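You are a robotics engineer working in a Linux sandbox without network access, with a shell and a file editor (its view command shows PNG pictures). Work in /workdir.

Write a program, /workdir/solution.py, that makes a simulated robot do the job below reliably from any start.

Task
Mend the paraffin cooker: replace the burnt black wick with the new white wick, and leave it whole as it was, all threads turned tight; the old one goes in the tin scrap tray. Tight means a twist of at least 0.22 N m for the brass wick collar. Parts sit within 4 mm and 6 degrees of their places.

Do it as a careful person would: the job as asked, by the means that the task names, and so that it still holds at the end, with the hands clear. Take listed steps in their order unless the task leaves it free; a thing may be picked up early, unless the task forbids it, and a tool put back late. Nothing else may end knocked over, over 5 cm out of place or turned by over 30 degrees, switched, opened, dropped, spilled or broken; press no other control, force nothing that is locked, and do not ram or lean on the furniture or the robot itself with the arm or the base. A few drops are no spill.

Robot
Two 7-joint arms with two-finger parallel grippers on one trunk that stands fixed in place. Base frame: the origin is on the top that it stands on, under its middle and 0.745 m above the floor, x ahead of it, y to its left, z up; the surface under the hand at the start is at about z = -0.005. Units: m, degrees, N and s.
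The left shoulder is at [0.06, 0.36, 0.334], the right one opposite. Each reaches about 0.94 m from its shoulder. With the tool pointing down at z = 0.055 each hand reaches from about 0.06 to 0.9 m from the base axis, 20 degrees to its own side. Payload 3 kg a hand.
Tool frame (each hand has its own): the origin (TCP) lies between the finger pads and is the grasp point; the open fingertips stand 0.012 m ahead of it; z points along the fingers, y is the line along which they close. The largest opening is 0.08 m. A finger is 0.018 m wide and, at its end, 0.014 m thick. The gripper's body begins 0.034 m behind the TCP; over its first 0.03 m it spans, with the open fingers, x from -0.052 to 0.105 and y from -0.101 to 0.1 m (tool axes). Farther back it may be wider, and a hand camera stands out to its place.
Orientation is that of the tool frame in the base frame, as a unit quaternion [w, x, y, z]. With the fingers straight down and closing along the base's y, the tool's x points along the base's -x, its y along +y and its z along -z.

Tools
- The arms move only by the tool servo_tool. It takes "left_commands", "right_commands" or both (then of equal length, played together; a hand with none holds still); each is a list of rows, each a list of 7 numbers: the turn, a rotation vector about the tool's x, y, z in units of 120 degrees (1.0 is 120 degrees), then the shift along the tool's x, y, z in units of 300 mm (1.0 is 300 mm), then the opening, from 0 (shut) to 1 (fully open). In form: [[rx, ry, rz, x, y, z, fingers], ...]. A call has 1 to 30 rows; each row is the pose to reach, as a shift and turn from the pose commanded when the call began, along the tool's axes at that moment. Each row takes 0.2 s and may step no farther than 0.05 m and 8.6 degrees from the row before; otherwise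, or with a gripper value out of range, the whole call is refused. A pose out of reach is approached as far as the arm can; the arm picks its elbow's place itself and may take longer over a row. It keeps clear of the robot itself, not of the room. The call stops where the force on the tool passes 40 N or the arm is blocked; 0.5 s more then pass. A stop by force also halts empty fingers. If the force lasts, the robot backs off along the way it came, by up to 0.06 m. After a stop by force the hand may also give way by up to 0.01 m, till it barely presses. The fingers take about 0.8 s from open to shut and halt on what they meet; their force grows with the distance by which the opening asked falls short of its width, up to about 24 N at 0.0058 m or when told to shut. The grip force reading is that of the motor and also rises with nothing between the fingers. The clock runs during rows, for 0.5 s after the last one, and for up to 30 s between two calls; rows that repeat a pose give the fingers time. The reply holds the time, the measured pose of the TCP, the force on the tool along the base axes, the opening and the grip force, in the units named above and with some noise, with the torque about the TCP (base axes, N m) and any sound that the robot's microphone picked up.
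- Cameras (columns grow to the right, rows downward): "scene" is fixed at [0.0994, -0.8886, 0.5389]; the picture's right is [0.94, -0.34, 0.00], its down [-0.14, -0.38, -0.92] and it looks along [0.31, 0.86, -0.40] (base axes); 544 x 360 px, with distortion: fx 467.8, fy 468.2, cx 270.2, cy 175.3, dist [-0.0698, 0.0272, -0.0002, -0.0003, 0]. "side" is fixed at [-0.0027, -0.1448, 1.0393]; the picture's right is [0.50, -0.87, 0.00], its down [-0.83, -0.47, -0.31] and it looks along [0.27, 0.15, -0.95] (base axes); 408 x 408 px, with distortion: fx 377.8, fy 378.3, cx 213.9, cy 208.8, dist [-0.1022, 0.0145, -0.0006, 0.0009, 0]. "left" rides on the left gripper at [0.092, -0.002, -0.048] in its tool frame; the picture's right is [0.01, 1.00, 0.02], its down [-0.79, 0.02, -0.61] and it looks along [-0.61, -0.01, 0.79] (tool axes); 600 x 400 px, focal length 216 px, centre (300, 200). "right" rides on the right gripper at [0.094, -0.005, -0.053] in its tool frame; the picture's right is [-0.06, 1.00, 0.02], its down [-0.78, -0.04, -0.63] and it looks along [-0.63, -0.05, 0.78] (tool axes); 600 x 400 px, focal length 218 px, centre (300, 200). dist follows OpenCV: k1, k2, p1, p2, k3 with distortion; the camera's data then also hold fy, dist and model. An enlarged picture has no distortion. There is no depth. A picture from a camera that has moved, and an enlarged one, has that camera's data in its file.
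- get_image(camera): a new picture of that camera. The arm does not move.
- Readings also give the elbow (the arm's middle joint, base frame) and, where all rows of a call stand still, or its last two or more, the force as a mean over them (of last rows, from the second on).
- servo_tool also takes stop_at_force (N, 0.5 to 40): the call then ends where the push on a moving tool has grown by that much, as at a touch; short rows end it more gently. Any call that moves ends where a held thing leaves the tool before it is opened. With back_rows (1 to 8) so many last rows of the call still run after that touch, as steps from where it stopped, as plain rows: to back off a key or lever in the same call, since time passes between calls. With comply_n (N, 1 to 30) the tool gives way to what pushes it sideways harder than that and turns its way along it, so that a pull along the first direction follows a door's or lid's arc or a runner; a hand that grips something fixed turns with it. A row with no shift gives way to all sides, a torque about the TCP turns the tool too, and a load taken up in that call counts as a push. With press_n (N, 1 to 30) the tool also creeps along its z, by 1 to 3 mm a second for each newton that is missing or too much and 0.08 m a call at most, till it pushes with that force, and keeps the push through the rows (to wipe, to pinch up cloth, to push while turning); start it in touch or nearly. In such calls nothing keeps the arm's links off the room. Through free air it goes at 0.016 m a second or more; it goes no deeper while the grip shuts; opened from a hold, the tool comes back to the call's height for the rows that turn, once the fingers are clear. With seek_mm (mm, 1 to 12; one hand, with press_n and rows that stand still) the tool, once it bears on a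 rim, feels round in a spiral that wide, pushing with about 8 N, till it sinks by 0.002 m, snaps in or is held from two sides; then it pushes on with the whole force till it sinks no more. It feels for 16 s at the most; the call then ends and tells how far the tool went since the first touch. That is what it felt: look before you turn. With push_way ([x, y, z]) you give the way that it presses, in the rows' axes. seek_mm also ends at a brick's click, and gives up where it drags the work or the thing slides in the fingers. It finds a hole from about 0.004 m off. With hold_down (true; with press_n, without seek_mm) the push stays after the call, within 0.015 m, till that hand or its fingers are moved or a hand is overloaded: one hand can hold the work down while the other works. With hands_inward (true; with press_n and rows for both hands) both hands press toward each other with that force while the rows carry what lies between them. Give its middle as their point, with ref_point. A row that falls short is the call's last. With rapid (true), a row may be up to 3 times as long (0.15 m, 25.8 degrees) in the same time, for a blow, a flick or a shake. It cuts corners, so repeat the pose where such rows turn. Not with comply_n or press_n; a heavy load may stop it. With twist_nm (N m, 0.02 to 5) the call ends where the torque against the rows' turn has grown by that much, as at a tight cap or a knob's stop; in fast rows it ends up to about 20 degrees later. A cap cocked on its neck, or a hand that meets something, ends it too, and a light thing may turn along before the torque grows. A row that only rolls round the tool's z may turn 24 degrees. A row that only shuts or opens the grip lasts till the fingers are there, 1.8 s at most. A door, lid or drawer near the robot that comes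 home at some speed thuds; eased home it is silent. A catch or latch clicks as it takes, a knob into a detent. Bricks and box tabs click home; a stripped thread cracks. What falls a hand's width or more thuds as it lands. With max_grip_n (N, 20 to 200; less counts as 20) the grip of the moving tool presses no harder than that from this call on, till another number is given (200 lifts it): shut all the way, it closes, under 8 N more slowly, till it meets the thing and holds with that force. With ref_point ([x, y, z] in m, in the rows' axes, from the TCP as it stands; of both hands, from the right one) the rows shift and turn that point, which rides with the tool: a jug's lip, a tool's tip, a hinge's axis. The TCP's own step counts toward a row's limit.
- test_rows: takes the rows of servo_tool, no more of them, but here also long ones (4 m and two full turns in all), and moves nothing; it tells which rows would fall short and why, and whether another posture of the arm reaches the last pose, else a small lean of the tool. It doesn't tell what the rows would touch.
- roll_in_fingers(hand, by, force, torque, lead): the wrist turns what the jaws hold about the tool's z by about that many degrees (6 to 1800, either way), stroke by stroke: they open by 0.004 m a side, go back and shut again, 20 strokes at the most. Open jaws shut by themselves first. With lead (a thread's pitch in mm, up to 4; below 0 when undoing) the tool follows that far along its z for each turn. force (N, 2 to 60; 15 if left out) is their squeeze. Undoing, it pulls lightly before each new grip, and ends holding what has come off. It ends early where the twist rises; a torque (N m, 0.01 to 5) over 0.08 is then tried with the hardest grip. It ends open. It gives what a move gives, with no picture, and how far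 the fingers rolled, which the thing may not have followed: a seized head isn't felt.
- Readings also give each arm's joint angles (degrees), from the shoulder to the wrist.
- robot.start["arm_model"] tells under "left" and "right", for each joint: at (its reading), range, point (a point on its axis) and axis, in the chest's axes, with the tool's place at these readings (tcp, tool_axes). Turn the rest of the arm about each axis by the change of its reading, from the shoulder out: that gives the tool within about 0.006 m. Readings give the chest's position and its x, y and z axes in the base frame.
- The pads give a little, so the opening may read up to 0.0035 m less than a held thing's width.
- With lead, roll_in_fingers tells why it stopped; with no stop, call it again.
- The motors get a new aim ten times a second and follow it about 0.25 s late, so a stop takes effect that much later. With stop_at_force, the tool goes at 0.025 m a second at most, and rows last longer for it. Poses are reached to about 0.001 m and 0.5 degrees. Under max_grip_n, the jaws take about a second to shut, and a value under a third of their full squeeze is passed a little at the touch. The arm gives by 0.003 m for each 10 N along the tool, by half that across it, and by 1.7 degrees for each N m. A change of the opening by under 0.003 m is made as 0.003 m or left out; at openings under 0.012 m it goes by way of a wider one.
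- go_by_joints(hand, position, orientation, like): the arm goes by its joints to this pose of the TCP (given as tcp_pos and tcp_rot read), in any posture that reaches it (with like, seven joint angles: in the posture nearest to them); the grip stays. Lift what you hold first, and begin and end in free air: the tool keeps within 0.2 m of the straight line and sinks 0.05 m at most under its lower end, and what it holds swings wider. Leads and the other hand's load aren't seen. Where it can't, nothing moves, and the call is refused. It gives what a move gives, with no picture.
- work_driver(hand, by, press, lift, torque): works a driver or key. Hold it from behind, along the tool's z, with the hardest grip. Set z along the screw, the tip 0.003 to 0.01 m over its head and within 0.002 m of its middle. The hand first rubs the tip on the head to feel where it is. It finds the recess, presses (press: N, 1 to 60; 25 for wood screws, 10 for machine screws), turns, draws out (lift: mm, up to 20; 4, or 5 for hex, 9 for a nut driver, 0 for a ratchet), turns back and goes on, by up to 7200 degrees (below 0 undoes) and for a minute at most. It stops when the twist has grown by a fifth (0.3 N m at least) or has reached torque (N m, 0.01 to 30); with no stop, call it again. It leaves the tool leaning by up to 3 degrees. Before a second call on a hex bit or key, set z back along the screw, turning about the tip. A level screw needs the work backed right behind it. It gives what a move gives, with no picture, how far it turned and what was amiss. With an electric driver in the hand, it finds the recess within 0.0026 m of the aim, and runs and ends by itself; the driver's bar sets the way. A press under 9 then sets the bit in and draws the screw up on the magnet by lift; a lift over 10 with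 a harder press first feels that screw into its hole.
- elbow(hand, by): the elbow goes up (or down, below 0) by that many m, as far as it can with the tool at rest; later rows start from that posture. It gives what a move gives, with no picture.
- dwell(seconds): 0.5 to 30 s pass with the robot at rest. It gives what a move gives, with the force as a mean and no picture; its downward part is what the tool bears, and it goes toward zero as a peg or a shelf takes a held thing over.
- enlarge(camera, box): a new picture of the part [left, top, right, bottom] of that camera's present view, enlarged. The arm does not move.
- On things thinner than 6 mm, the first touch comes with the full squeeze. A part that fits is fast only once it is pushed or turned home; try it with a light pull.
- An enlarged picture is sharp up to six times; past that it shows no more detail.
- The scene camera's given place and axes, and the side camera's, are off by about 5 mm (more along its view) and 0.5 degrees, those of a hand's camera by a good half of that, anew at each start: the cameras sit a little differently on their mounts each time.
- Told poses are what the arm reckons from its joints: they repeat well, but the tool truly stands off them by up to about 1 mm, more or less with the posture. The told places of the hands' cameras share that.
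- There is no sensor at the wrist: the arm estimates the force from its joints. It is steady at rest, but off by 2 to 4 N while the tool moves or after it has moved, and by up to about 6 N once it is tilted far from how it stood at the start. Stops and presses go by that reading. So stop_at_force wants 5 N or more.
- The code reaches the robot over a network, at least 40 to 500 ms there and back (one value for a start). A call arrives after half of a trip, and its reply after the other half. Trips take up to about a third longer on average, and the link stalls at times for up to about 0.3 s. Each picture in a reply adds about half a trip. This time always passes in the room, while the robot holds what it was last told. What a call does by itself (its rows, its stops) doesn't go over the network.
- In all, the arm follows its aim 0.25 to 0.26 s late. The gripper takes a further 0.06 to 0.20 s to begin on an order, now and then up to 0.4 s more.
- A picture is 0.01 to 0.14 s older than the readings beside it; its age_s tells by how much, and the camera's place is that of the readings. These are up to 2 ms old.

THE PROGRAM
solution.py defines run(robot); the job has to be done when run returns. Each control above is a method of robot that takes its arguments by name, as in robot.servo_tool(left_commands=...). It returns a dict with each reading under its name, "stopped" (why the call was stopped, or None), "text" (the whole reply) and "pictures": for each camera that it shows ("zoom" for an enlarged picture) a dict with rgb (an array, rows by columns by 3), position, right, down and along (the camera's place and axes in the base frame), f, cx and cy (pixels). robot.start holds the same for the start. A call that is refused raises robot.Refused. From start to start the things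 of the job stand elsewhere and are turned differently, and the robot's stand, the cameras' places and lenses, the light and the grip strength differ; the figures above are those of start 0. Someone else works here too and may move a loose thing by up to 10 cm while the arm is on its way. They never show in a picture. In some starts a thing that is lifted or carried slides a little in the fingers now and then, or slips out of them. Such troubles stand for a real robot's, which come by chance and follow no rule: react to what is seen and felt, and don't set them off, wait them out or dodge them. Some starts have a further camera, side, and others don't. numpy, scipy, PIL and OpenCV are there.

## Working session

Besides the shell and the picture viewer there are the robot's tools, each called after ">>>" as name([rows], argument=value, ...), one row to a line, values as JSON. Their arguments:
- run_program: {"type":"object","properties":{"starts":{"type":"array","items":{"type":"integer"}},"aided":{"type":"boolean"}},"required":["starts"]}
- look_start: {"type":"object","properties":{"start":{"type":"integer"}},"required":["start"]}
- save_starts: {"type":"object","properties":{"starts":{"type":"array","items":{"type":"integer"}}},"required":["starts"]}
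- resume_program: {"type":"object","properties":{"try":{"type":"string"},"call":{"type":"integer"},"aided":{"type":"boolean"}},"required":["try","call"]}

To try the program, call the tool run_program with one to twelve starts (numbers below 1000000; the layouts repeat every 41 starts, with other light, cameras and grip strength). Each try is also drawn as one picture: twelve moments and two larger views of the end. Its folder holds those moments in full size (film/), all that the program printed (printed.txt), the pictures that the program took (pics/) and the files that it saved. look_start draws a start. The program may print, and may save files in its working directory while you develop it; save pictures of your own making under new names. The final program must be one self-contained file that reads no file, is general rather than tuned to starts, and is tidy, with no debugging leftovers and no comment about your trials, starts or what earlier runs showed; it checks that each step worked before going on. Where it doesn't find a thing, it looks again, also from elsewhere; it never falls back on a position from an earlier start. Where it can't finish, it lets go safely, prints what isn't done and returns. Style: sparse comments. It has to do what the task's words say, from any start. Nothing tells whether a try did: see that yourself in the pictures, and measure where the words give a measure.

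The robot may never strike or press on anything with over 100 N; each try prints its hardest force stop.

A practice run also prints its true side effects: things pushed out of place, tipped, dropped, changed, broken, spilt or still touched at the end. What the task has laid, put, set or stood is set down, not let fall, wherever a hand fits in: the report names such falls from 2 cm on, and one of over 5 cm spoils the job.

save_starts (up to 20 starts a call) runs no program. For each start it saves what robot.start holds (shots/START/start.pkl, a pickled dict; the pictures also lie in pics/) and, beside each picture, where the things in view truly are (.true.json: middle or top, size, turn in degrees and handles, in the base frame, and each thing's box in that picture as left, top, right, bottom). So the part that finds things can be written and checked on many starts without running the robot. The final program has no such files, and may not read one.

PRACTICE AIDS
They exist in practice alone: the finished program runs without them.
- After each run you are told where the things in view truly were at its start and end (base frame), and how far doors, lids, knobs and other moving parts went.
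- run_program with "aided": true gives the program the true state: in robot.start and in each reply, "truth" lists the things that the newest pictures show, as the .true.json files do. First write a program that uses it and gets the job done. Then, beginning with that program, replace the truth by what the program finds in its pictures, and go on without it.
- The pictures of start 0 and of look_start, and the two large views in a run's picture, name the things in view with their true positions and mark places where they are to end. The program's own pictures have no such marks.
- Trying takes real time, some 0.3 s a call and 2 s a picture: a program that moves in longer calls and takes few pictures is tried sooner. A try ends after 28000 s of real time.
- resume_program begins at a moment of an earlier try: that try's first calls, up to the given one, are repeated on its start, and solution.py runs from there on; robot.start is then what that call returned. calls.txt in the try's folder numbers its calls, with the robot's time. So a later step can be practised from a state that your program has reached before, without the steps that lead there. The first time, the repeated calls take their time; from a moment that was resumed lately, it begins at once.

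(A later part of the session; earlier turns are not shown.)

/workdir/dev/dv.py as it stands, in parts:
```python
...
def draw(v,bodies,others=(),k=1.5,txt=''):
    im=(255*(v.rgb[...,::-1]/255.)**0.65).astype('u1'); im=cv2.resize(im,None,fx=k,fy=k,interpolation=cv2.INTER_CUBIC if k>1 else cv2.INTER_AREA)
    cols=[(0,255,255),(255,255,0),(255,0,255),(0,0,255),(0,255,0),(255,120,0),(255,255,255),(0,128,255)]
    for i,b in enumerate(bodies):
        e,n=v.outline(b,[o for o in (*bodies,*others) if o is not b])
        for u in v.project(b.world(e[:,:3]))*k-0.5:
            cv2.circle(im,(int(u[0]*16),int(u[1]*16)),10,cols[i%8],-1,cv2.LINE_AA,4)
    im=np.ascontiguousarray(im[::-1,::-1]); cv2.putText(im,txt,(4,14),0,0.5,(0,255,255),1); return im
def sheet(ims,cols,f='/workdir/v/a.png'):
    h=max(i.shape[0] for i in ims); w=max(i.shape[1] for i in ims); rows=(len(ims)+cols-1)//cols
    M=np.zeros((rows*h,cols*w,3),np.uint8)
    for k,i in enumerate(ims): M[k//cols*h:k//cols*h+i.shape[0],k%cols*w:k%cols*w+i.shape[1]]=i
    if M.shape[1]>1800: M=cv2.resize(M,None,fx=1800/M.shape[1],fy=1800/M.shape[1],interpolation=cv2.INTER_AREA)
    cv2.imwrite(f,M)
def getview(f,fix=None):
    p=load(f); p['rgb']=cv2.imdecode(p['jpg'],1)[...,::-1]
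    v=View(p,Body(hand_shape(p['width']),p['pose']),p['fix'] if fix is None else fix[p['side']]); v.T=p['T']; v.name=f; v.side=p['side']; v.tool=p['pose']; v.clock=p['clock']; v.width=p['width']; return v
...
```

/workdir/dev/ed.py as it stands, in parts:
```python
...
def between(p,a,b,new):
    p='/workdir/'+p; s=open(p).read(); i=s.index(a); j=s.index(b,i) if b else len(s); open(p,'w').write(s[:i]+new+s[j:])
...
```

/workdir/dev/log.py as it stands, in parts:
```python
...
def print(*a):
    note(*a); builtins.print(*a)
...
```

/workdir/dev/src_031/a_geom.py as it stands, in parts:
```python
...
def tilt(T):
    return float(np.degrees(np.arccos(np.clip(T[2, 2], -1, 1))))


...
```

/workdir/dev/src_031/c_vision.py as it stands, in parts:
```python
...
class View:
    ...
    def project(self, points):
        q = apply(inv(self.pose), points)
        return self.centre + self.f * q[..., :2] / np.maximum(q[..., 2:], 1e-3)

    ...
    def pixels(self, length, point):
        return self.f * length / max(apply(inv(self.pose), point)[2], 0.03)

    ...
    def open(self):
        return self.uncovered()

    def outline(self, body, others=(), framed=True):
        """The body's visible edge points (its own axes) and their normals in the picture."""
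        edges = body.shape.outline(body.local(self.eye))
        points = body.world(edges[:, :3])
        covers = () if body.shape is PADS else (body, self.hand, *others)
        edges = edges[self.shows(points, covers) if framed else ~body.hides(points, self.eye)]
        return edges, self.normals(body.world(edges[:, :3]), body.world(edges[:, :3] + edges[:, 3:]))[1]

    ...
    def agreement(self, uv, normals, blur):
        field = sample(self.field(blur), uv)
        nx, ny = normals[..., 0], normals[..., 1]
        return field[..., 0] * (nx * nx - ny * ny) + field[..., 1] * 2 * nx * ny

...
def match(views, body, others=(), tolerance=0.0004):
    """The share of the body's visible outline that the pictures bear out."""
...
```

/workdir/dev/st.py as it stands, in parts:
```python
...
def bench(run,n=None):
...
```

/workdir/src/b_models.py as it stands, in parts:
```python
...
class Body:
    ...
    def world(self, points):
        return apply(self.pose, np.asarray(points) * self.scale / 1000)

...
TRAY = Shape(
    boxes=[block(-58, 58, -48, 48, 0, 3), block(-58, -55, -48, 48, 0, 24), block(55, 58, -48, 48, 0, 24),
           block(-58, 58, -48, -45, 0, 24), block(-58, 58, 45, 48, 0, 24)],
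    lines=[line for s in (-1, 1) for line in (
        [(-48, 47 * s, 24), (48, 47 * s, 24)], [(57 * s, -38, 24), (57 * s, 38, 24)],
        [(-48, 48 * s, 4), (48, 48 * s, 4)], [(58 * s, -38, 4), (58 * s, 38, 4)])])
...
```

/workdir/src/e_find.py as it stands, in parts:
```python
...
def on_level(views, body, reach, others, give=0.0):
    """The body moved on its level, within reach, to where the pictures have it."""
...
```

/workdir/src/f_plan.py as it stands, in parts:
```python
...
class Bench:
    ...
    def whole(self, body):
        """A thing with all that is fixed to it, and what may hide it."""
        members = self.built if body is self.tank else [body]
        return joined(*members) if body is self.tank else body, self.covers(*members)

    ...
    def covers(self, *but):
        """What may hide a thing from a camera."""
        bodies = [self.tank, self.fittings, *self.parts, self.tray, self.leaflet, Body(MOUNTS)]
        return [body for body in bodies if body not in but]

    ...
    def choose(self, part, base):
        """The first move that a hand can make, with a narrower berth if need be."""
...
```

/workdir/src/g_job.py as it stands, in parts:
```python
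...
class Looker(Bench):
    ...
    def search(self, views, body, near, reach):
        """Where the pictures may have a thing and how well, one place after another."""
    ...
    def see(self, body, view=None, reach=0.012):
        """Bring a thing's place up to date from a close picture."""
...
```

```bash
cd /workdir && sed -n 301,560p src/g_job.py; cat dev/st.py dev/tp.py dev/ev.sh
```

```text
    def lower(self, part, goal, base):
        """Carry the load to its goal, which moves with the base, and bring it down there."""
        arm, seating = self.arm, base is self.tank
        relative = inv(base.pose) @ goal if base else None
        heights = [part.rise(seating)] + seating * [part.metres(part.snug) + 0.008]
        self.go(shift(z=heights[0]) @ goal @ self.grip)
        self.clear = arm.pose[2, 3]
        for height in heights:
            self.creep(shift(z=height) @ goal @ self.grip, 8)
            view = arm.look(self.frame(part, base))
            self.see_load(view)
            if base:
                self.see(base, view)
                goal = base.pose @ relative
            above = shift(z=height - 0.005) @ goal @ self.grip
            if apart(arm.pose, above) > 0.015:
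                raise Again
            self.creep(above, 8, 0.004)
        short = (0.009 if part is self.collar else 0.003) if seating else 0.018 if part.awkward else 0.005
        for feel in (False, True)[:1 + seating]:
            if feel:
                arm.feel_way_in()
            else:
                arm.move(goal @ self.grip, 0.002, stop_at_force=7)
            self.follow()
            self.see_load(arm.look(self.frame(part, base)))
            note('down', part.name, (part.pose - goal)[:3, 3] * 1000, tilt(part.pose), 'FELT' * feel)  #dev
            if (part.pose - goal)[2, 3] < short and tilt(inv(goal) @ part.pose) < (12 if part.awkward else 5):
                return goal
        self.balk(arm.pose)

    def let_go(self):
        arm, part = self.arm, self.part
        self.load = self.grip = None
        arm.jaws(arm.opening or max(part.opening, arm.width + 0.006))
        arm.move(shift(*(part.rise() + 0.01) * part.way_out(arm.pose)) @ arm.aim, 0.015)
        arm.jaws(WIDE)

    def carry(self, part, base=None):
        """Move the part onto the tank, into the tray or, with no base, out of the way."""
        if self.load and (self.load is not part or self.fumbles > 1):
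            part, base = self.load, None
        part, base, arm, grip, goal = self.choose(part, base)
        note('==', part.name, name_of(base), arm.side, round(180 - tilt(grip)), goal[:2, 3], 'AWKWARD' * part.awkward, round(tilt(part.pose)), '->', round(tilt(goal)), round(time.process_time()))  #dev
        self.use(arm)
        self.part = part
        if not self.load:
            self.take(part, grip)
            if apart(grip, self.grip) > 0.005:
                return
        goal = self.lower(part, goal, base)
        self.load = self.grip = None
        part.seated, part.away = base is self.tank, base is (self.tray if part is self.burnt else None)
        part.pose = self.seat(part) if part.seated else goal
        part.places.append(part.middle)
        if part.seated and part is self.collar:
            return self.start_thread()
        self.let_go()
        if tilt(goal) > 1:
            return self.missing.append(part)
        view = arm.look(self.frame(part))
        self.see(part, view)
        if part.seated:
            shown = [part] + [sleeve for sleeve in self.parts[3:5] if sleeve.seated and not self.spreader.seated]
            self.missing += [each for each in self.parts if each in shown and not self.see_seated(each, [view])]

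    def twist(self, degrees, firmness=0.0, phase=0.0):
        """A clockwise stroke on the collar, bearing down with that share of the grip's force.

        Returns how far the hand and the tank turned. The fingers end open.
        """
        arm, collar, before = self.arm, self.collar, self.tank.pose
        point = collar.world(collar.tips * UP) + 0.012 * UP
        if norm(point[:2] - arm.aim[:2, 3]) < 0.0015:
            point[:2] = arm.aim[:2, 3]
        yaws = self.swing(point)
        degrees = np.clip(degrees + phase, -np.ptp(yaws), np.ptp(yaws))
        yaws = yaws[abs(yaws - degrees - yaws.mean()) < np.ptp(yaws) / 2 + 1]
        caps = np.array([self.tank.at(before @ rot("z", -t * degrees)).world(CAP) for t in (0, 0.5, 1)]) - point
        start = shift(*point) @ facing(yaws[np.argmin(way(yaws) @ caps[0])])
        self.turn_to(start @ rot("z", phase))
        self.clasp(collar)
        push, degrees = firmness * arm.reading("finger_force"), degrees - phase
        arm.roll(degrees, 8 if abs(degrees) > 25 else 2, -LEAD * degrees / 360, push)
        note('stroke', degrees, push, None)  #dev
        arm.jaws(collar.opening)
        self.turn_to(shift(z=0.1 if np.any(caps @ start[:3, 0] < -0.015) else 0.004) @ start)
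        self.see_collar(degrees)
        return degrees, wrap(bearing((inv(self.tank.pose) @ before)[:, 0]) - degrees / 2) + degrees / 2

    def turn_to(self, pose):
        """Swing the open fingers round the collar."""
        arm = self.arm
        if (arm.move(raised(arm.aim, pose[2, 3]), 0.02) or arm.roll(arm.yaw - arm.polar(pose)[3], 20, stop_at_force=15)
                or arm.move(raised(pose, arm.aim[2, 3])) or arm.move(pose, 0.005, stop_at_force=10)):
            raise Again
        arm.raise_elbow()

    def face_tank(self, heading):
        """Lift the tank a little by its tight collar and turn it."""
        for _ in range(4):
            off = wrap(bearing(self.tank.pose[:, 0]) - heading)
            if abs(off) > 6:
                self.twist(off, -0.25)

    def unscrew(self):
        """Turn the collar till it lifts without the tank, and end holding it."""
        arm, collar, yaw, turned_by, tries = self.arm, self.collar, self.arm.yaw, 0, 0
        while turned_by < 2500 and tries < 8:
            if not turned_by:
                self.face_tank(self.heading)
                self.twist(-20, 0.4, -4.5 * (tries % 5))
                tries += 1
            stroke, spun = self.twist(-200 if turned_by else -40)
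            turned_by = turned_by - stroke if spun > -10 else 0
            if turned_by > 1150:
                screwed = shift(*collar.world(collar.tips * UP) + 0.012 * UP) @ facing(yaw)
                self.turn_to(screwed)
                self.clasp(collar)
                arm.move(shift(z=0.006) @ screwed, 0.002, stop_at_force=8)
                self.see_collar()
                if (collar.pose - self.seat(collar))[2, 3] > 0.0075:
                    return
                arm.move(screwed, 0.002, stop_at_force=15)
                arm.jaws(collar.opening)
        raise Trouble("the collar doesn't come off")

    def start_thread(self):
        arm = self.arm
        self.tight, self.screwed = False, np.clip(arm.yaw - self.swing(arm.pose[:3, 3])[0], 0, 190)
        arm.roll(self.screwed, 8, -LEAD * self.screwed / 360, 6)
        arm.jaws(self.collar.opening)

    def tighten(self):
        """Screw the collar down till it drags the tank round, which takes more than the twist asked for."""
        collar, spun = self.collar, 0
        if self.arm.opening == WIDE:
            _, _, arm, grip, _ = self.choose(collar, None)
            self.use(arm)
            self.part = collar
            self.approach(collar, grip)
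        while spun < 4 and self.screwed < 1700:
            stroke, followed = self.twist(np.clip(850 - self.screwed, 56, 190), 0.15)
            self.screwed, spun = self.screwed + stroke, max(spun + followed - 1, 0)
        if (collar.pose - self.seat(collar))[2, 3] > 0.002:
            self.let_go()
            return self.carry(collar)
        self.face_tank(self.heading + 8)
        spun = 0
        for phase in np.arange(14) * 9 % 22.5:
            spun += self.twist(12, 0.35, phase)[1]
            if spun > 10:
                break
        if spun > 3 or any(self.resists() for _ in range(3)):
            self.tight = abs(wrap(bearing(self.tank.pose[:, 0]) - self.heading)) < 22
            self.let_go()

    def resists(self):
        self.clasp(self.collar)
        stopped = self.arm.roll(12, 1.5, twist_nm=0.3)
        self.arm.jaws(self.collar.opening)
        return stopped

    def inspect(self):
        """Look the finished cooker and the tray over."""
        views = self.pictures(self.spreader.middle, 0.24, self.built, self.frame(self.stand), count=2)
        if views:
            self.see(self.tank, views[0])
            self.missing += [part for part in self.parts[:3] if not self.see_seated(part, views, 0.3)]
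        for view in self.pictures(self.burnt.middle, 0.2, [self.burnt], self.frame(self.tray), count=1):
            self.see(self.tray, view)
            self.see(self.burnt, view)
            self.sort_out(self.burnt)
        return self.burnt.away and not self.missing

    def back_off(self, event):
        """Get the hand free after a setback, and note what to look for."""
        self.follow()
        self.fumbles += 1
        self.missing += event.args
        if isinstance(event, Lost):
            self.missing.append(self.part)
            self.load = None
            if not self.part.seated:
                self.part.pose = self.part.fallen(self.level, self.covers(self.part)).pose
                self.ghosts = [self.part.solid.at(self.part.pose)]
        if self.load:
            self.arm.move(raised(self.arm.pose, self.clear), 0.005)
            self.follow()
        elif self.arm.opening < WIDE:
            self.let_go()

    def undone(self):
        """What is left to do, in order, as (words, action)."""
        left = list(itertools.dropwhile(lambda part: part.seated and (self.tight or part is not self.collar),
                                        [self.wick] + self.parts[5::-1]))
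        jobs = [(f"take off the {part.name}", functools.partial(self.carry, part))
                for part in left[:0:-1] if not part.away]
        if not self.burnt.away:
            jobs.append(("put the burnt wick in the tray", functools.partial(self.carry, self.burnt, self.tray)))
        for part in left:
            if part is not left[0] or not part.seated:
                jobs.append((f"fit the {part.name}", functools.partial(self.carry, part, self.tank)))
            if part is self.collar:
                jobs.append(("tighten the collar", self.tighten))
        return jobs

    def work(self):
        """One step of the job; true once it is all done."""
        if self.heading is None:
            self.survey()
        elif self.missing:
            self.find(self.missing[0])
            self.missing, self.ghosts = [body for body in self.missing if body is not self.missing[0]], []
        elif self.undone():
            self.undone()[0][1]()
        else:
            return self.inspect()

    def leave(self):
        """Put down what is held and take the hands away."""
        if self.load:
            self.carry(self.load)
        elif self.arm.opening < WIDE:
            self.let_go()
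        if self.edges:
            self.rest(self.arm)
        return True

    def persist(self, step, most):
        event = None
        for _ in range(most):
            try:
                if event:
                    self.back_off(event)
                event = None
                if step():
                    return
            except Again as setback:
                again(self, self.part, setback)  #dev
                event = setback
        raise Trouble("too many steps went wrong")


def run(robot):
    readings = dict(robot.start)
    mender = Mender([Arm(robot, side, readings) for side in ("left", "right")])
    for step, most in ((mender.work, 90), (mender.leave, 4)):
        try:
            mender.persist(step, most)
        except Trouble as trouble:
            print(f"Stopped: {trouble}.")
    if mender.undone():
        print("Not done:", "; ".join(words for words, _ in mender.undone()) + ".")
# rebuild the bench from a logged state
from dv import *
def note(*a): print(*a)
def name_of(b): return None if b is None else getattr(b,'name',None) or ('tray' if b.shape is TRAY else 'tank')
class Fake(Arm):
    def __init__(s,side,rd):
        s.side=side; s.readings=rd; m=rd['arm_model'][side]; s.shoulder=np.add(rd['chest position'],m['point'][0])
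        s.mid_roll=np.mean(m['range'][6])*np.sign(np.dot(m['axis'][6],m['tool_axes'][2])); s.opening=WIDE; s.sense=np.sign(m['axis'][0][2]); s.aim=s.pose
def bench(run,n=None):
    d=load(sorted(glob.glob('/workdir/runs/%s/s*.pkl'%run))[-1] if n is None else '/workdir/runs/%s/s%03d.pkl'%(run,n))
    b=Mender([Fake(h,d['readings']) for h in ('left','right')])
    for x in (b.tank,b.fittings): x.pose=d['tank']; x.scale=d['scale']
    for p,(T,seated,yaw) in zip(b.parts,d['parts']): p.pose,p.seated,p.yaw,p.scale=T,seated,yaw,d['scale']
    b.tray.pose,b.tray.scale=d['tray'],d['trayscale']; b.leaflet=Body(LEAFLET,*d['leaflet']); b.edges=d['edges']
    b.load=next((p for p in b.parts if p.name==d['load']),None); b.grip=d['grip']; b.arm=[a for a in b.arms if a.side==d['arm']][0]
    for k,(a,f) in enumerate(zip(b.arms,d['fix'])):
        a.fix=f; a.idle=a.bodies(a.pose); a.mount=getview('/workdir/runs/%s/v%03d.pkl'%(run,k+1)).mount
    for p,f in zip(b.parts,d.get('flags',())): p.away,p.awkward=f
    b.shunned=[(b.arms[h=='right'],T) for h,T in d.get('shunned',())]; b.__dict__.update(d.get('more',{}))
    return b
def why(b,arm,T,opening,but=None,laden=False):
    cloud=hand_points(opening)
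    if laden: cloud=np.vstack([cloud,b.load.at(inv(b.grip)).skin])
    poses=T[None]; points=place(poses,cloud); elbow,wrist,roll,sl=arm.posture(poses)
    links,girth=arm.links(poses)
    r=[(b.inside(points,OVERHANG).min(),'wall'),((b.inside(links,OVERHANG)-girth).min(),'wallL'),(sl[0],'slack'),(points[...,2].min()-b.level,'table')]
    names={id(v):k for k,v in globals().items() if isinstance(v,Shape)}
    for body,berth in b.obstacles(but)+[(x,0.02) for o in b.arms if o is not arm for x in o.idle]:
        nm=names.get(id(body.shape),'arm'); g=body.gap(points)[0]; r.append((g.min()-berth,nm+str((cloud[g.argmin()]*1000).round().astype(int))))
        g=(body.gap(links,0.15)-girth)[0]; r.append((g.min()-berth,nm+'L%d'%g.argmin()))
    return ' '.join('%s %.0f'%(n,v*1000) for v,n in sorted(r)[:3])
def topmap(b,txt='',k=330,mark=None):
    im=np.full((int(0.95*k),int(1.8*k),3),255,'u1'); P=lambda p:np.stack([(0.9-p[...,1])*k,(0.85-p[...,0])*k],-1).astype(np.int32)
    g=grid(np.arange(-0.1,0.85,0.003),np.arange(-0.89,0.9,0.003),[0]); u=P(g[b.inside(g)>0]); im[u[:,1].clip(0,im.shape[0]-1),u[:,0]]=225
    for x in (Body(MOUNTS),b.leaflet):
        for z,c in ((0.2,190),(0.1,170),(0.005,130)):
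            u=P(g[x.gap(g+(b.level+z)*UP)<0]); im[u[:,1].clip(0,im.shape[0]-1),u[:,0]]=c
    for x in [b.tank,b.tray]+b.parts:
        h=cv2.convexHull(P(x.skin)); cv2.polylines(im,[h],True,(0,0,255) if x is mark else (0,90,0),1+(x is mark))
        if x in b.parts and not x.seated: cv2.putText(im,x.name[:2],tuple(P(x.middle)+[-7,4]),0,0.35,(160,0,0),1)
    cv2.putText(im,txt,(4,14),0,0.5,(0,0,0),1); cv2.rectangle(im,(0,0),im.shape[1::-1],(0,0,0),1); return im
# planner harness: teleporting simulation with disturbances
from st import *
RUNS='021_start0 021_start1 021_start2 024_start3 021_start4 021_start5 022_start6 022_start7 021_start8 022_start9 025_start10 025_start11 024_start12 025_start14 022_start15 025_start16 025_start21 025_start22 025_start23 025_start36'.split()
def fresh(run):
    fs=sorted(glob.glob('/workdir/runs/%s/s*.pkl'%run))
    for f in fs:
        b=bench(run,int(f[-7:-4]))
        if b.wick.pose[2,3]>-0.5 and b.tray.pose[2,3]>-0.5 and tilt(b.wick.pose)<0.1 and b.wick.nearest(b.covers(b.wick))>-0.002: break
    b.wick.pose=b.wick.rested(b.level).pose
    for a in b.arms: a.idle=a.bodies(shift(*a.shoulder+[0.2,0.22*np.sign(a.shoulder[1]),0.26])@facing(0))
    for a in b.arms: a.idle=a.bodies(b.resting_pose(a))
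    b.shunned=[]; b.load=b.grip=None
    for p in b.parts[:7]: p.seated,p.away,p.awkward,p.pose=True,False,False,b.seat(p)
    b.book(); return b
def step(b,part,base):
    m,t,arm,grip,goal=b.choose(part,base); b.arm=arm
    m.seated,m.away=t is b.tank,t is (b.tray if m is b.burnt else None); m.pose=b.seat(m) if m.seated else goal
    if t is None: m.pose=m.rested(b.level).pose; m.places.append(m.middle)
    return '%s%s%s%d'%('' if m is part else m.name[:3]+':',arm.side[0].upper() if m.awkward else arm.side[0],'>' if t else '_',round(tilt(goal))),m is part and t is base and (base is not None or tilt(m.pose)<1)
def bring(b,part,base,most=6):
    s=[]
    try:
        for _ in range(most):
            x,done=step(b,part,base); s.append(x)
            if done: return ''.join(s),True
    except Trouble: s.append('!')
    return ''.join(s)+'FAIL',False
def save(b): return [(p.pose,p.seated,p.away,p.awkward,list(p.places)) for p in b.parts],b.arm
def restore(b,s):
    for p,x in zip(b.parts,s[0]): p.pose,p.seated,p.away,p.awkward=x[:4]; p.places=list(x[4])
    b.arm=s[1]
def disturb(b,p,rng,tl=0,far=0.1):
    for _ in range(200):
        T=shift(*p.middle[:2],b.level)@shift(*rng.uniform(0.04,far)*way(rng.uniform(0,360)))@p.laid((rot('z',rng.uniform(0,360))@rot('x',tl)@rot('z',45 if p is b.stand else 35))[None])[0]
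        q=p.at(T)
        if q.nearest([x.solid if x in b.parts else x for x in b.covers(p)])>0.008 and b.inside(q.skin).min()>0.005: p.pose=T; return
if __name__=='__main__':
    rng=np.random.default_rng(1)
    for run in RUNS[int(sys.argv[1])::int(sys.argv[2])]:
        b=fresh(run); t0=time.time(); out=[]
        for p in b.parts[:6]: out.append(bring(b,p,None)[0])
        gaps=[round(100*min(x.gap(p.middle[None],0.4)[0] for x,_ in b.obstacles(p))) for p in b.parts[:6]]
        out.append(bring(b,b.burnt,b.tray)[0]); out=[''.join(o[0] if len(o)==3 else o for o in out),str(gaps),'%.0fs'%(time.time()-t0)]
        for p in [b.wick]+b.parts[5::-1]:
            s=save(b); r=[]
            for k in range(5 if p in (b.wick,b.collar) else 3 if p is b.parts[4] else 2):
                disturb(b,p,rng,90*(p is b.parts[4])); s2=save(b); r.append(bring(b,p,b.tank,4)[0])
                if 'FAIL' in r[-1]: restore(b,s2); pickle.dump((run,s2[0],b.parts.index(p),r[-1]),open('/tmp/fail_%s_%s%d.pkl'%(run[9:],p.name[:3],k),'wb'))
                restore(b,s)
            r.append(bring(b,p,b.tank)[0]); r=[x for x in r if x not in ('l>0','r>0','L>0','R>0')]
            p.seated,p.away,p.pose=True,False,b.seat(p)
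            if r: out.append(p.name[:3]+' '+','.join(r))
        print(run[9:],' '.join(out),'%.0fs'%(time.time()-t0),flush=True)
#!/bin/bash
# events of a run
for r in "$@"; do echo "## $r"; grep -E '^DROP|^Again|confirm|AWKWARD|^Stopped|NO WAY|REFUSED|leant|passed its limit|FELT' /workdir/runs/$r/log.txt | grep -vE 'confirm (tray|new wick|burnt wick).* m 0.[6-9].* tilt [01] scale.*tilt (0|None)$' | sed 's/ scale [0-9.]*//; s/\[\([0-9]*\), [0-9, ]*\]/v\1/; s/\. / /g; s/  */ /g; s/carry\///; s/\/move\/play\/send//' | cut -c1-130; done
```

```bash
cd /workdir/dev && export OMP_NUM_THREADS=1 && cat log.py | sed -n 1,90p | cut -c1-220
```

```text
# ---- development logging
import pickle, time, traceback, os, builtins
LOG = {'n': 0, 'truth': {}}
_LOGF = open('log.txt', 'w', buffering=1)
np.set_printoptions(precision=3, suppress=True, linewidth=200)
def note(*a):
    builtins.print(*[round(float(x), 2) if isinstance(x, (float, np.floating)) else x for x in a], file=_LOGF)
def print(*a):
    note(*a); builtins.print(*a)
TRUE = {'pot stand': 'black pot stand', 'flame spreader': 'flame spreader', 'casing': 'orange burner casing', 'outer sleeve': 'flanged outer sleeve',
        'inner sleeve': 'narrow inner sleeve', 'collar': 'brass wick collar', 'burnt wick': 'burnt black wick', 'new wick': 'new white wick',
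        'tank': 'green paraffin cooker tank', 'tray': 'tin scrap tray'}
def name_of(b):
    return None if b is None else getattr(b, 'name', None) or ('tray' if b.shape is TRAY else 'tank')
def off(name, b):
    t = LOG['truth'].get(TRUE.get(name))
    if not t or t['n'] < LOG['n']: return ''
    c = t.get('centre') or t['top']
    s = 'err %s' % np.round((b.middle[:2] - c[:2]) * 1000, 1)
    if 'foot_top_z' in t: s += ' z %.1f' % ((b.skin[:, 2].min() - t['foot_top_z'][0]) * 1000)
    if b.folds: s += ' yaw %.1f' % wrap(bearing(b.pose[:, 0]) - t['yaw'], 360 / b.folds)
    s += ' tilt %s' % t.get('tilt')
    k = LOG['truth'].get(TRUE['collar'])
    if name == 'tank' and k and k['n'] >= LOG['n']: s += ' tankyaw %d rel %d cz %s' % (t['yaw'], wrap(k['yaw'] - t['yaw']), k.get('foot_top_z'))
    return s
def paint(view, body, others, col):
    if not hasattr(view, 'im'): view.im = np.ascontiguousarray((255 * (view.rgb[..., ::-1] / 255.) ** 0.65).astype('u1'))
    for u in view.project(body.world(view.outline(body, others)[0][:, :3])) - 0.5:
        cv2.circle(view.im, (int(u[0] * 16), int(u[1] * 16)), 8, col, -1, cv2.LINE_AA, 4)
    cv2.imwrite('o%03d.jpg' % view.n, view.im[::-1, ::-1])
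def state(self, n):
    pickle.dump(dict(parts=[(p.pose, p.seated, p.yaw) for p in self.parts], flags=[(p.away, p.awkward) for p in self.parts], shunned=[(a.side, T) for a, T in self.shunned],
                     more=dict(heading=self.heading, tight=self.tight, screwed=self.screwed), tank=self.tank.pose, scale=self.tank.scale, tray=self.tray.pose, trayscale=self.tray.scale,
                     leaflet=(self.leaflet.pose, self.leaflet.scale), edges=self.edges, load=name_of(self.load), grip=self.grip,
                     arm=self.arm.side, fix=[a.fix for a in self.arms], readings={k: v for k, v in self.arm.readings.items() if k != 'pictures'}), open('s%03d.pkl' % n, 'wb'))
def seen(self, view, first, whole, found, mark, others):
    note('  see v%d' % view.n, name_of(first), 'm', mark, 'moved', np.round((found.pose - whole.pose)[:2, 3] * 1000, 1), turn_of(inv(whole.pose) @ found.pose)[2], off(name_of(first), found))
    paint(view, found, others, (0, 255, 255)); state(self, view.n)
def held(self, view, found, mark, kept):
    a, b = inv(self.arm.pose) @ found.pose, inv(self.grip)
    note('  held v%d' % view.n, 'm', mark, 'slip' if kept else 'SLIP', np.round((a - b)[:3, 3] * 1000, 1), np.round(turn_of(a @ inv(b)), 1), off(found.name, found))
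    paint(view, found, self.covers(self.load), (255, 255, 0)); state(self, view.n)
def confirmed(self, body, views, found, mark):
    note('  confirm', name_of(body), [v.n for v in views], 'm', mark, np.round(found.middle * 1000), 'tilt', round(tilt(found.pose)), 'scale', float(found.scale), off(name_of(body), found))
    for v in views: paint(v, found, self.whole(body)[1], (0, 255, 255))
    if views: state(self, views[-1].n)
def searched(body, views, guesses):
    note('search', name_of(body), [v.n for v in views[:1]], [(round(m, 2), np.round(g.middle * 1000).astype(int).tolist(), round(tilt(g.pose))) for m, g in guesses[:3]], round(time.process_time()))
def again(self, part, event):
    where = [f.name for f in traceback.extract_tb(event.__traceback__)][1:]
    note('Again', part.name, type(event).__name__, [name_of(b) for b in event.args], '/'.join(w for w in where[1:] if w[0] != '_'), round(self.arm.readings['clock']))
_call, _view, _send = Arm.call, Arm.view, Arm.send
def _call2(self, name, **a):
    r = _call(self, name, **a)
    t = r.get('truth') or []
    if isinstance(t, dict): t = t.get('things', [])
    if r.get('pictures'):
        for x in t: LOG['truth'][x['name']] = dict(x, n=LOG['n'] + 1)
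    ex = [l for l in r['text'].split('\n') if not l.startswith(('left_', 'right_', 'chest', 'clock', 'truth', 'stops so')) and not (l.startswith("['stops so") and len(l) < 50) and 'allow a turn' not in l]
    if ex and name not in ('get_image', 'enlarge'): note('      !', ' | '.join(l.split('; the commanded')[0] for l in ex))
    return r
def _view2(self, picture):
    v = _view(self, picture)
    LOG['n'] += 1; v.n = LOG['n']
    d = {k: w for k, w in picture.items() if k != 'rgb'}
    d.update(jpg=cv2.imencode('.png', picture['rgb'][..., ::-1])[1], side=self.side, pose=self.pose, width=self.width,
             fix=self.fix.copy(), T=dict(LOG['truth']), clock=self.readings['clock'])
    pickle.dump(d, open('v%03d.pkl' % v.n, 'wb'))
    return v
def _send2(self, steps, **o):
    try:
        return _send(self, steps, **o)
    finally:
        T = self.pose; q = self.polar(T); el, wr, roll, slack = self.posture(T)
        note('    %6.1f %s n%2d' % (self.readings['clock'], self.side[0], len(steps)), np.round(T[:3, 3] * 1000, 1), 'yaw %.1f lean %.1f %.1f' % (q[3], q[4], q[5]),
             'F', self.reading('ft_force'), 'tz %.2f' % self.reading('torque')[2], 'w %.1f %.0f' % (self.width * 1000, self.reading('finger_force')),
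             'el %.2f sl %.2f' % (norm(el - self.reading('elbow')), slack), ' '.join('%s=%s' % kv for kv in o.items() if kv[0] != 'push_way'))
Arm.call, Arm.view, Arm.send = _call2, _view2, _send2
```

```bash
cd /workdir && dev/ev.sh 035_start136 | uniq | head -50
```

```text
## 035_start136
DROP casing [ 413 -264 206.]
Again casing Lost [] lower/go/move/jaws/send 322
 confirm casing v31 m 0.93 [ 365 -300 32.] tilt 0 err [-0.3 -0.2] z -0.3 yaw 0.4 tilt 0
Again outer sleeve Lost [] lower/go 462
 confirm outer sleeve v42 m 0.79 [548 327 34.] tilt 0 err [-0.6 -0.5] z -0.3 tilt 0
DROP collar [438 66 99.]
Again collar Lost [] lower/go/move/jaws/send 804
 confirm collar v62 m 0.8 [411 28 7.] tilt 0 err [-0.2 -0.5] z -0.2 tilt 0
== collar None right 15 [0.54 0.18] AWKWARD 0 -> 0 126
DROP burnt wick [322 109 126.]
Again burnt wick Lost [] lower/go/move/jaws/send 959
 confirm burnt wick v73 m 0.57 [330 55 19.] tilt 95 err [ 0.6 -1 ] z 10.8 tilt 98
== burnt wick tray right 65 [0.157 0.128] AWKWARD 95 -> 0 153
DROP new wick [458 133 106.]
Again new wick Lost [] lower/go/move/jaws/send 1100
Again new wick Lost [] lower/go 1172
 confirm new wick v91 m 0.83 [452 -20 13.] tilt 180 err [-0.1 -0.3] z -0.3 tilt 180
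== new wick None right 130 [0.416 0.165] AWKWARD 180 -> 105 297
 confirm new wick v100 m 0.56 [420 180 19.] tilt 95 err [-0.6 -0.2] z 10.3 tilt 98
== new wick None left 100 [0.365 0.144] AWKWARD 95 -> 95 358
 confirm new wick v109 m 0.0 [193 156 13.] tilt 0 err [-190.6 10.9] z 12.4 tilt 98
 confirm new wick v112 m 0.0 [385 145 20.] tilt 95 err [ 0.7 -0.1] z 11.4 tilt 98
 confirm new wick v115 m 0.0 [421 5 21.] tilt 95 err [ 36.7 -139.9] z 12.5 tilt 98
 confirm new wick v118 m 0.0 [385 145 20.] tilt 95 err [ 0.7 -0.1] z 11.4 tilt 98
 confirm new wick v121 m 0.0 [533 182 13.] tilt 0 err [149.2 37.2] z 12.0 tilt 98
 confirm new wick v127 m 0.0 [384 137 13.] tilt 0 err [-0.3 -8.3] z 12.3 tilt 98
 confirm new wick v130 m 0.0 [384 137 13.] tilt 0 err [-0.3 -7.6] z 12.3 tilt 98
 confirm new wick v133 m 0.0 [435 -11 21.] tilt 95 err [ 51.1 -156.4] z 12.2 tilt 98
 confirm new wick v136 m 0.0 [426 -0 21.] tilt 95 err [ 42.2 -145.2] z 12.2 tilt 98
 confirm new wick v139 m 0.0 [387 166 13.] tilt 0 err [ 2.7 21.3] z 12.1 tilt 98
 confirm new wick v145 m 0.0 [385 148 13.] tilt 0 err [1.3 3.3] z 12.3 tilt 98
 confirm new wick v148 m 0.0 [380 142 21.] tilt 95 err [-4.4 -2.9] z 12.0 tilt 98
 confirm new wick v151 m 0.0 [538 243 21.] tilt 95 err [154.1 97.6] z 12.2 tilt 98
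 confirm new wick v157 m 0.0 [385 146 21.] tilt 95 err [0.6 0.7] z 12.2 tilt 98
 confirm new wick v160 m 0.55 [385 145 20.] tilt 95 err [ 0.7 -0.2] z 11.3 tilt 98
== new wick tank left 35 [ 0.335 -0.103] AWKWARD 95 -> 0 952
Again new wick Again ['new wick'] take/approach/see 2254
 confirm new wick v167 m 0.0 [189 164 13.] tilt 0 err [-195.5 19 ] z 12.2 tilt 98
 confirm new wick v170 m 0.0 [283 16 33.] tilt 98 err [-101.1 -129 ] z 23.8 tilt 98
 confirm new wick v173 m 0.51 [169 199 21.] tilt 95 err [-214.6 53.6] z 12.1 tilt 98
== new wick None right 100 [0.366 0.228] AWKWARD 95 -> 95 1149
Again new wick Again ['new wick'] take/approach/see 2472
 confirm new wick v180 m 0.0 [177 196 21.] tilt 95 err [-207.3 51.2] z 12.1 tilt 98
 confirm new wick v183 m 0.0 [177 88 13.] tilt 0 err [-206.8 -57 ] z 12.0 tilt 98
 confirm new wick v189 m 0.0 [384 144 20.] tilt 95 err [ 0.5 -1.4] z 11.1 tilt 98
 confirm new wick v192 m 0.0 [246 -65 86.] tilt 71 err [-137.7 -209.8] z 72.3 tilt 98
 confirm new wick v195 m 0.0 [172 197 20.] tilt 95 err [-212.2 52.4] z 11.5 tilt 98
 confirm new wick v198 m 0.0 [127 133 21.] tilt 95 err [-257.2 -11.8] z 12.1 tilt 98
 confirm new wick v204 m 0.0 [210 141 27.] tilt 69 err [-174.4 -3.6] z 12.6 tilt 98
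```

```bash
cd /workdir/dev && export OMP_NUM_THREADS=1 && cat > t17.py <<'E'
from tp import *
import dv
dv.searched=lambda *a: None
dv.seen=lambda self,view,body,whole,found,mark,others: print('   see',round(mark,2))
TRUE = {'flame spreader': 'flame spreader', 'outer sleeve': 'flanged outer sleeve','inner sleeve': 'narrow inner sleeve', 'collar': 'brass wick collar', 'burnt wick': 'burnt black wick', 'new wick': 'new white wick'}
for run,name,ns in (('035_start136','new wick',(100,112,118,160,189,173,219)),('035_start136','burnt wick',(73,)),('035_start140','flame spreader',(36,43)),('035_start140','inner sleeve',(102,)),('035_start137','inner sleeve',(42,)),('035_start145','outer sleeve',(42,))):
  for n in ns:
    b=bench(run,n+2); p=[p for p in b.parts if p.name==name][0]
    vs=[getview('/workdir/runs/%s/v%03d.pkl'%(run,k)) for k in range(n,n+3)]
    t=vs[-1].T[TRUE[name]]; c=np.array(t.get('centre') or t['top'])
    if n in (173,219): c=p.middle
    t0=time.time()
    for m,f in b.search(vs,p,c,0.03):
        print(run[9:],name,n,round(m,2),round(tilt(f.pose),1),np.round(f.middle*1000,1),np.round(c*1000,1),t.get('tilt'),round(time.time()-t0))
        if m>0.5: break
    p.pose=f.pose
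    if n in(100,160,73,36,43,102):
        try: b.see(p,getview('/workdir/runs/%s/v%03d.pkl'%(run,n+3)))
        except Again: pass
b=bench('035_start142',41); m,t,arm,grip,goal=b.choose(b.casing,None); print(m.awkward,arm.side,180-tilt(grip))
E
timeout 550 python3 t17.py
```

```text
136 new wick 100 0.61 96.6 [420.4 179.5  18.4] [421. 180.  19.] 98 15
   see 0.68
136 new wick 112 0.5 97.2 [384.  145.   19.4] [384. 145.  19.] 98 14
136 new wick 112 0.5 97.2 [384.  145.   19.4] [384. 145.  19.] 98 23
136 new wick 118 0.46 95.7 [384.5 144.9  20.1] [384. 145.  19.] 98 15
136 new wick 160 0.68 98.1 [383.8 145.1  19.4] [384. 145.  19.] 98 15
   see 0.39
136 new wick 189 0.64 97.8 [384.  144.3  18.5] [384. 145.  19.] 98 15
136 new wick 173 0.51 95.9 [169.  198.5  20.8] [187.5 200.3  20.7] 98 15
136 new wick 219 0.37 0.0 [136.3 169.   13. ] [107.2 187.6  20.7] 98 7
136 new wick 219 0.7 94.4 [102.3 160.6  20.8] [107.2 187.6  20.7] 98 15
136 burnt wick 73 0.68 98.2 [328.8  54.6  19.2] [329.  56.  19.] 98 15
   see 0.86
140 flame spreader 36 0.71 145.7 [378.5 342.1  10.5] [379. 342.  10.] 146 7
   see 0.57
140 flame spreader 43 0.68 148.1 [379.2 342.    9.2] [379. 342.  10.] 146 7
   see 0.53
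140 inner sleeve 102 0.67 90.9 [ 426.3 -411.5   13.8] [ 426. -412.   14.] 91 14
   see 0.82
137 inner sleeve 42 0.55 90.1 [ 393.7 -461.4   19.2] [ 393. -461.   19.] 90 15
145 outer sleeve 42 0.69 102.0 [ 200.4 -379.6   27. ] [ 201. -380.   27.] 102 16
True right 54.999999999999986
```

```bash
cd /workdir/dev && export OMP_NUM_THREADS=1 && cat > t18.py <<'E'
from tp import *
import dv
dv.searched=lambda *a: None
run='035_start136'; ims=[]
for n,c in ((112,[.384,.145,.019]),(173,None),(219,None)):
    b=bench(run,n+2); p=b.wick
    vs=[getview('/workdir/runs/%s/v%03d.pkl'%(run,k)) for k in range(n,n+3)]
    c=p.middle if c is None else np.array(c)
    m,f=max(itertools.islice(b.search(vs,p,c,0.03),2),key=lambda t:t[0])
    for v in vs: ims.append(draw(v,[f],b.covers(p),1.0,'%d %.2f'%(n,match([v],f,b.covers(p)))))
sheet(ims,3)
E
python3 t18.py
```

```text
(no output)
```

View /workdir/v/a.png

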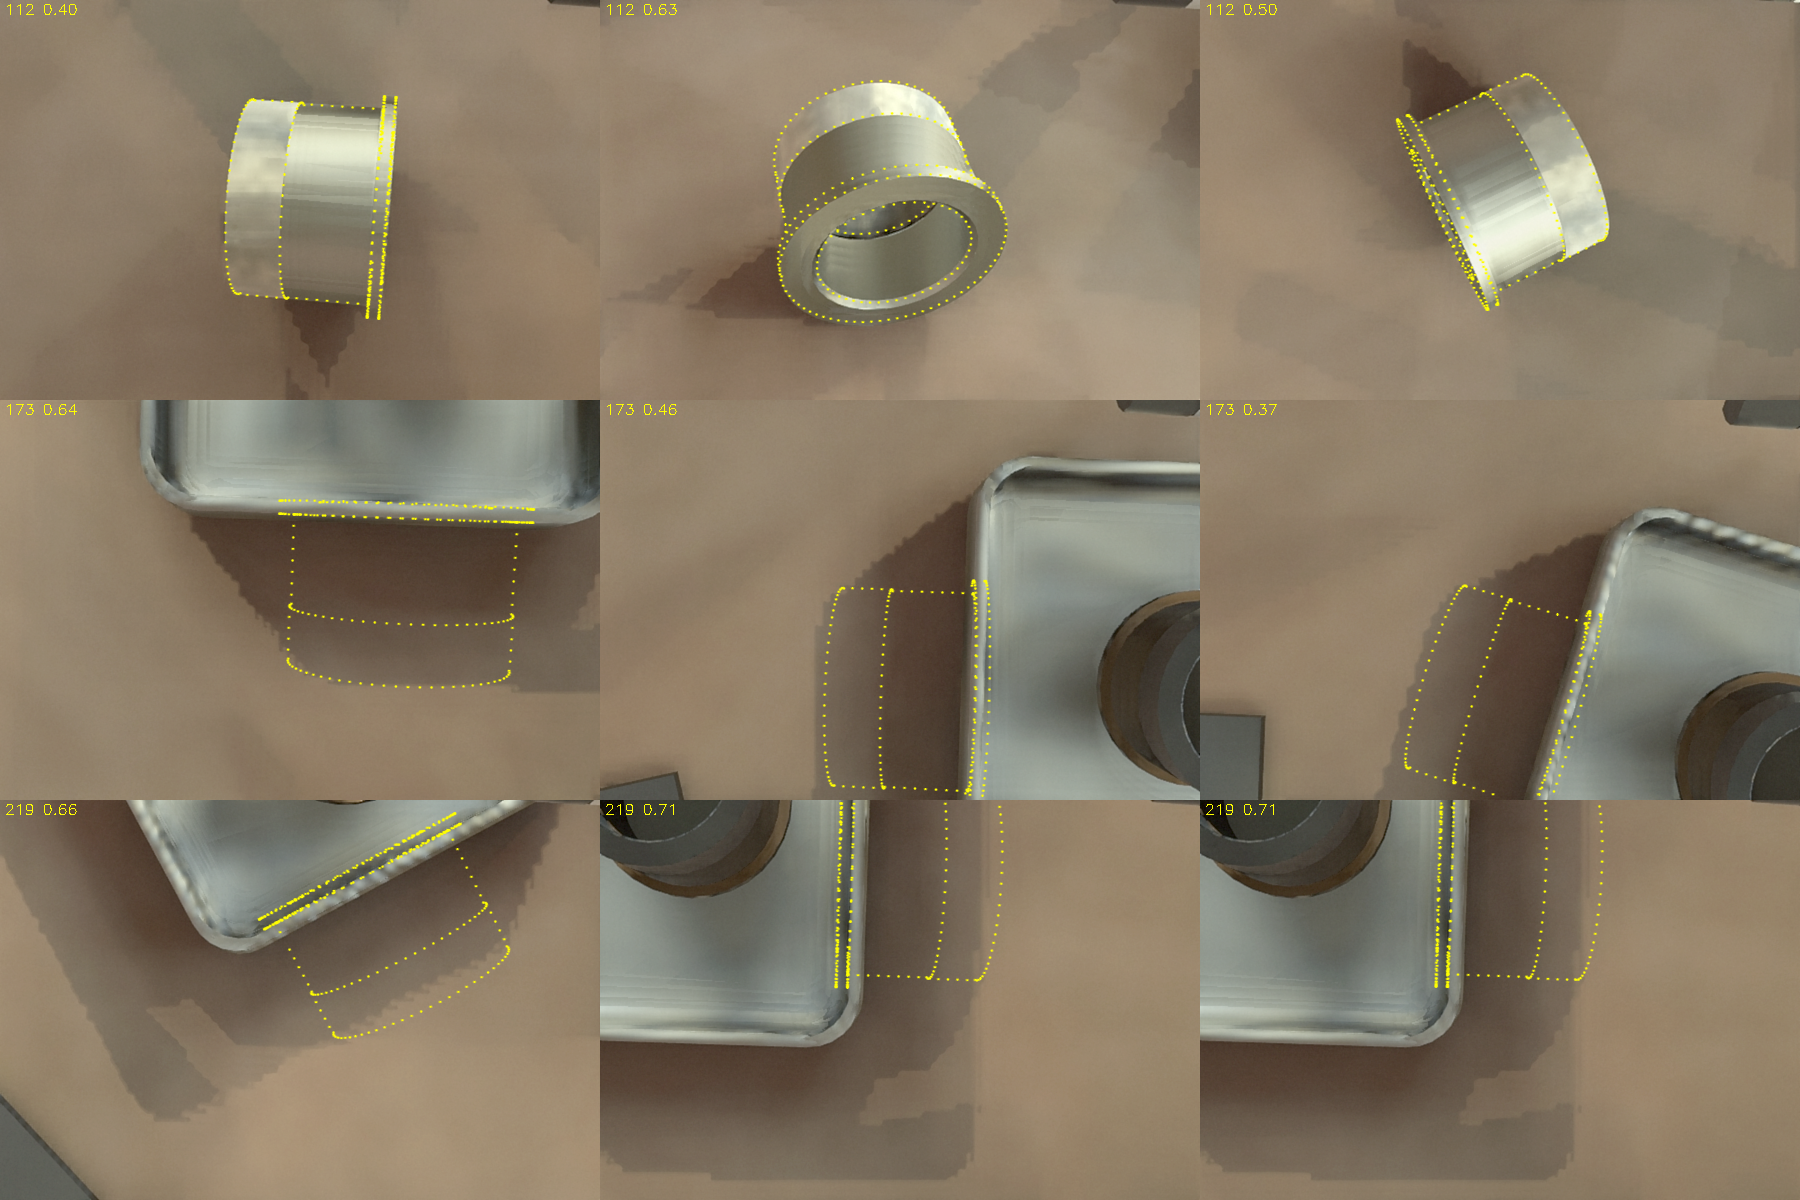

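```bash
cd /workdir/dev && export OMP_NUM_THREADS=1 && cp -r ../src src_035 && cat > e12.py <<'E'
from ed import *
between(C,'def match(views','def match_moves','''def match(views, body, others=(), tolerance=0.0004):
    """The share of the body's visible outline that the pictures bear out; edges that overlap count once."""
    total, count, tolerance = 0.0, 5, 0.002 if body.shape is TRAY else tolerance
    for view in views:
        edges, normals = view.outline(body, others)
        points = body.world(edges[:, :3])
        if len(points):
            uv, scale = view.project(points), view.pixels(1, points.mean(0))
            _, cells, crowds = np.unique(uv // (0.0022 * scale) @ [1, 1e4], return_inverse=True, return_counts=True)
            total += (view.agreement(uv, normals, tolerance * scale) / crowds[cells]).sum()
            count += len(crowds)
    return total / count


''')
E
cat ed.py; python3 e12.py; sed -n '/^def match(/,/^def match_moves/p' ../src/c_vision.py
cat > t19.py <<'E'
from tp import *
import re,collections
def old(views, body, others=(), tolerance=0.0004):
    values, tolerance = [], 0.002 if body.shape is TRAY else tolerance
    for view in views:
        edges, normals = view.outline(body, others)
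        points = body.world(edges[:, :3])
        if len(points):
            values.append(view.agreement(view.project(points), normals, view.pixels(tolerance, points.mean(0))))
    return float(np.concatenate(values).sum() / (sum(map(len, values)) + 5)) if values else 0.0
R=collections.defaultdict(list)
for run in ['034_start%d'%k for k in range(124,136)][int(sys.argv[1])::2]:
    for l in open('/workdir/runs/%s/log.txt'%run):
        m=re.match(r'  see v(\d+) (.*) m ([-\d.]+) moved',l)
        if not m: continue
        n=int(m[1]); b=bench(run,n); v=getview('/workdir/runs/%s/v%03d.pkl'%(run,n))
        body={'tank':b.tank,'tray':b.tray}.get(m[2]) or [p for p in b.parts if p.name==m[2]][0]
        w,o=b.whole(body); f=on_level([v],w,0.012,o,0.001*(body is b.tank))
        R[m[2],float(m[3])>0.35].append((old([v],f,o),match([v],f,o)))
for k in sorted(R):
    a=np.array(R[k]); print(k,len(a),'min',a.min(0).round(2),'mean',a.mean(0).round(2),'max',a.max(0).round(2))
E
(timeout 560 python3 t19.py 0 > /tmp/a0 2>&1 &  timeout 560 python3 t19.py 1 > /tmp/a1 2>&1; wait); cat /tmp/a0 /tmp/a1
```

```text
def sub(p,a,b,n=1):
    p='/workdir/'+p; s=open(p).read(); assert s.count(a)>=1,(p,a); open(p,'w').write(s.replace(a,b) if n==0 else s.replace(a,b,n))
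def between(p,a,b,new):
    p='/workdir/'+p; s=open(p).read(); i=s.index(a); j=s.index(b,i) if b else len(s); open(p,'w').write(s[:i]+new+s[j:])
A,B,C,D,E,F,G=['src/'+n+'.py' for n in ('a_geom','b_models','c_vision','d_arm','e_find','f_plan','g_job')]
def match(views, body, others=(), tolerance=0.0004):
    """The share of the body's visible outline that the pictures bear out; edges that overlap count once."""
    total, count, tolerance = 0.0, 5, 0.002 if body.shape is TRAY else tolerance
    for view in views:
        edges, normals = view.outline(body, others)
        points = body.world(edges[:, :3])
        if len(points):
            uv, scale = view.project(points), view.pixels(1, points.mean(0))
            _, cells, crowds = np.unique(uv // (0.0022 * scale) @ [1, 1e4], return_inverse=True, return_counts=True)
            total += (view.agreement(uv, normals, tolerance * scale) / crowds[cells]).sum()
            count += len(crowds)
    return total / count


def match_moves(views, body, moves, tolerance, others=(), most=160):
('burnt wick', True) 12 min [0.73 0.76] mean [0.82 0.82] max [0.88 0.87]
('casing', True) 13 min [0.73 0.73] mean [0.88 0.88] max [0.95 0.95]
('collar', False) 1 min [0. 0.] mean [0. 0.] max [0. 0.]
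('collar', True) 12 min [0.79 0.79] mean [0.82 0.82] max [0.85 0.86]
('flame spreader', True) 11 min [0.73 0.72] mean [0.82 0.8 ] max [0.87 0.84]
('inner sleeve', True) 12 min [0.78 0.8 ] mean [0.84 0.85] max [0.91 0.9 ]
('new wick', False) 1 min [-0. -0.] mean [-0. -0.] max [-0. -0.]
('new wick', True) 6 min [0.88 0.89] mean [0.9 0.9] max [0.92 0.92]
('outer sleeve', False) 1 min [-0.03 -0.04] mean [-0.03 -0.04] max [-0.03 -0.04]
('outer sleeve', True) 12 min [0.68 0.66] mean [0.76 0.76] max [0.81 0.82]
('pot stand', True) 11 min [0.71 0.72] mean [0.79 0.8 ] max [0.87 0.88]
('tank', True) 370 min [0.5 0.5] mean [0.78 0.79] max [0.9  0.92]
('tray', True) 12 min [0.93 0.93] mean [0.95 0.95] max [0.96 0.96]
('burnt wick', True) 12 min [0.67 0.65] mean [0.79 0.78] max [0.87 0.86]
('casing', False) 1 min [-0.06 -0.07] mean [-0.06 -0.07] max [-0.06 -0.07]
('casing', True) 18 min [0.81 0.8 ] mean [0.87 0.87] max [0.95 0.95]
('collar', True) 12 min [0.75 0.75] mean [0.82 0.83] max [0.87 0.88]
('flame spreader', True) 12 min [0.75 0.73] mean [0.81 0.79] max [0.87 0.84]
('inner sleeve', True) 12 min [0.76 0.79] mean [0.82 0.84] max [0.89 0.9 ]
('new wick', True) 6 min [0.84 0.86] mean [0.89 0.9 ] max [0.94 0.95]
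('outer sleeve', True) 12 min [0.7  0.69] mean [0.76 0.76] max [0.83 0.83]
('pot stand', True) 12 min [0.64 0.64] mean [0.78 0.79] max [0.85 0.85]
('tank', True) 312 min [0.57 0.56] mean [0.78 0.8 ] max [0.89 0.91]
('tray', True) 12 min [0.89 0.89] mean [0.94 0.94] max [0.96 0.96]
```

```bash
cd /workdir/dev && export OMP_NUM_THREADS=1 && timeout 550 python3 t17.py
```

```text
136 new wick 100 0.67 96.6 [420.4 179.5  18.4] [421. 180.  19.] 98 14
   see 0.67
136 new wick 112 0.55 97.2 [384.  145.   19.3] [384. 145.  19.] 98 14
136 new wick 118 0.59 95.7 [384.5 144.9  20.1] [384. 145.  19.] 98 14
136 new wick 160 0.71 98.1 [383.8 145.1  19.4] [384. 145.  19.] 98 14
   see 0.53
136 new wick 189 0.66 97.8 [384.  144.3  18.5] [384. 145.  19.] 98 14
136 new wick 173 0.45 95.4 [175.5 198.2  21. ] [187.5 200.3  20.7] 98 14
136 new wick 173 0.42 95.9 [169.1 198.4  20.8] [187.5 200.3  20.7] 98 23
136 new wick 219 0.31 0.0 [136.3 169.   13. ] [107.2 187.6  20.7] 98 7
136 new wick 219 0.48 94.3 [102.7 162.4  20.7] [107.2 187.6  20.7] 98 14
136 new wick 219 0.46 94.3 [102.7 162.2  20.7] [107.2 187.6  20.7] 98 22
136 burnt wick 73 0.75 98.2 [328.8  54.6  19.2] [329.  56.  19.] 98 14
   see 0.85
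140 flame spreader 36 0.71 145.7 [378.5 342.1  10.5] [379. 342.  10.] 146 7
   see 0.67
140 flame spreader 43 0.7 148.1 [379.2 342.    9.2] [379. 342.  10.] 146 7
   see 0.57
140 inner sleeve 102 0.73 90.9 [ 426.3 -411.5   13.8] [ 426. -412.   14.] 91 13
   see 0.81
137 inner sleeve 42 0.62 90.1 [ 393.7 -461.4   19.2] [ 393. -461.   19.] 90 14
145 outer sleeve 42 0.76 102.0 [ 200.4 -379.6   27. ] [ 201. -380.   27.] 102 15
True right 54.999999999999986
```

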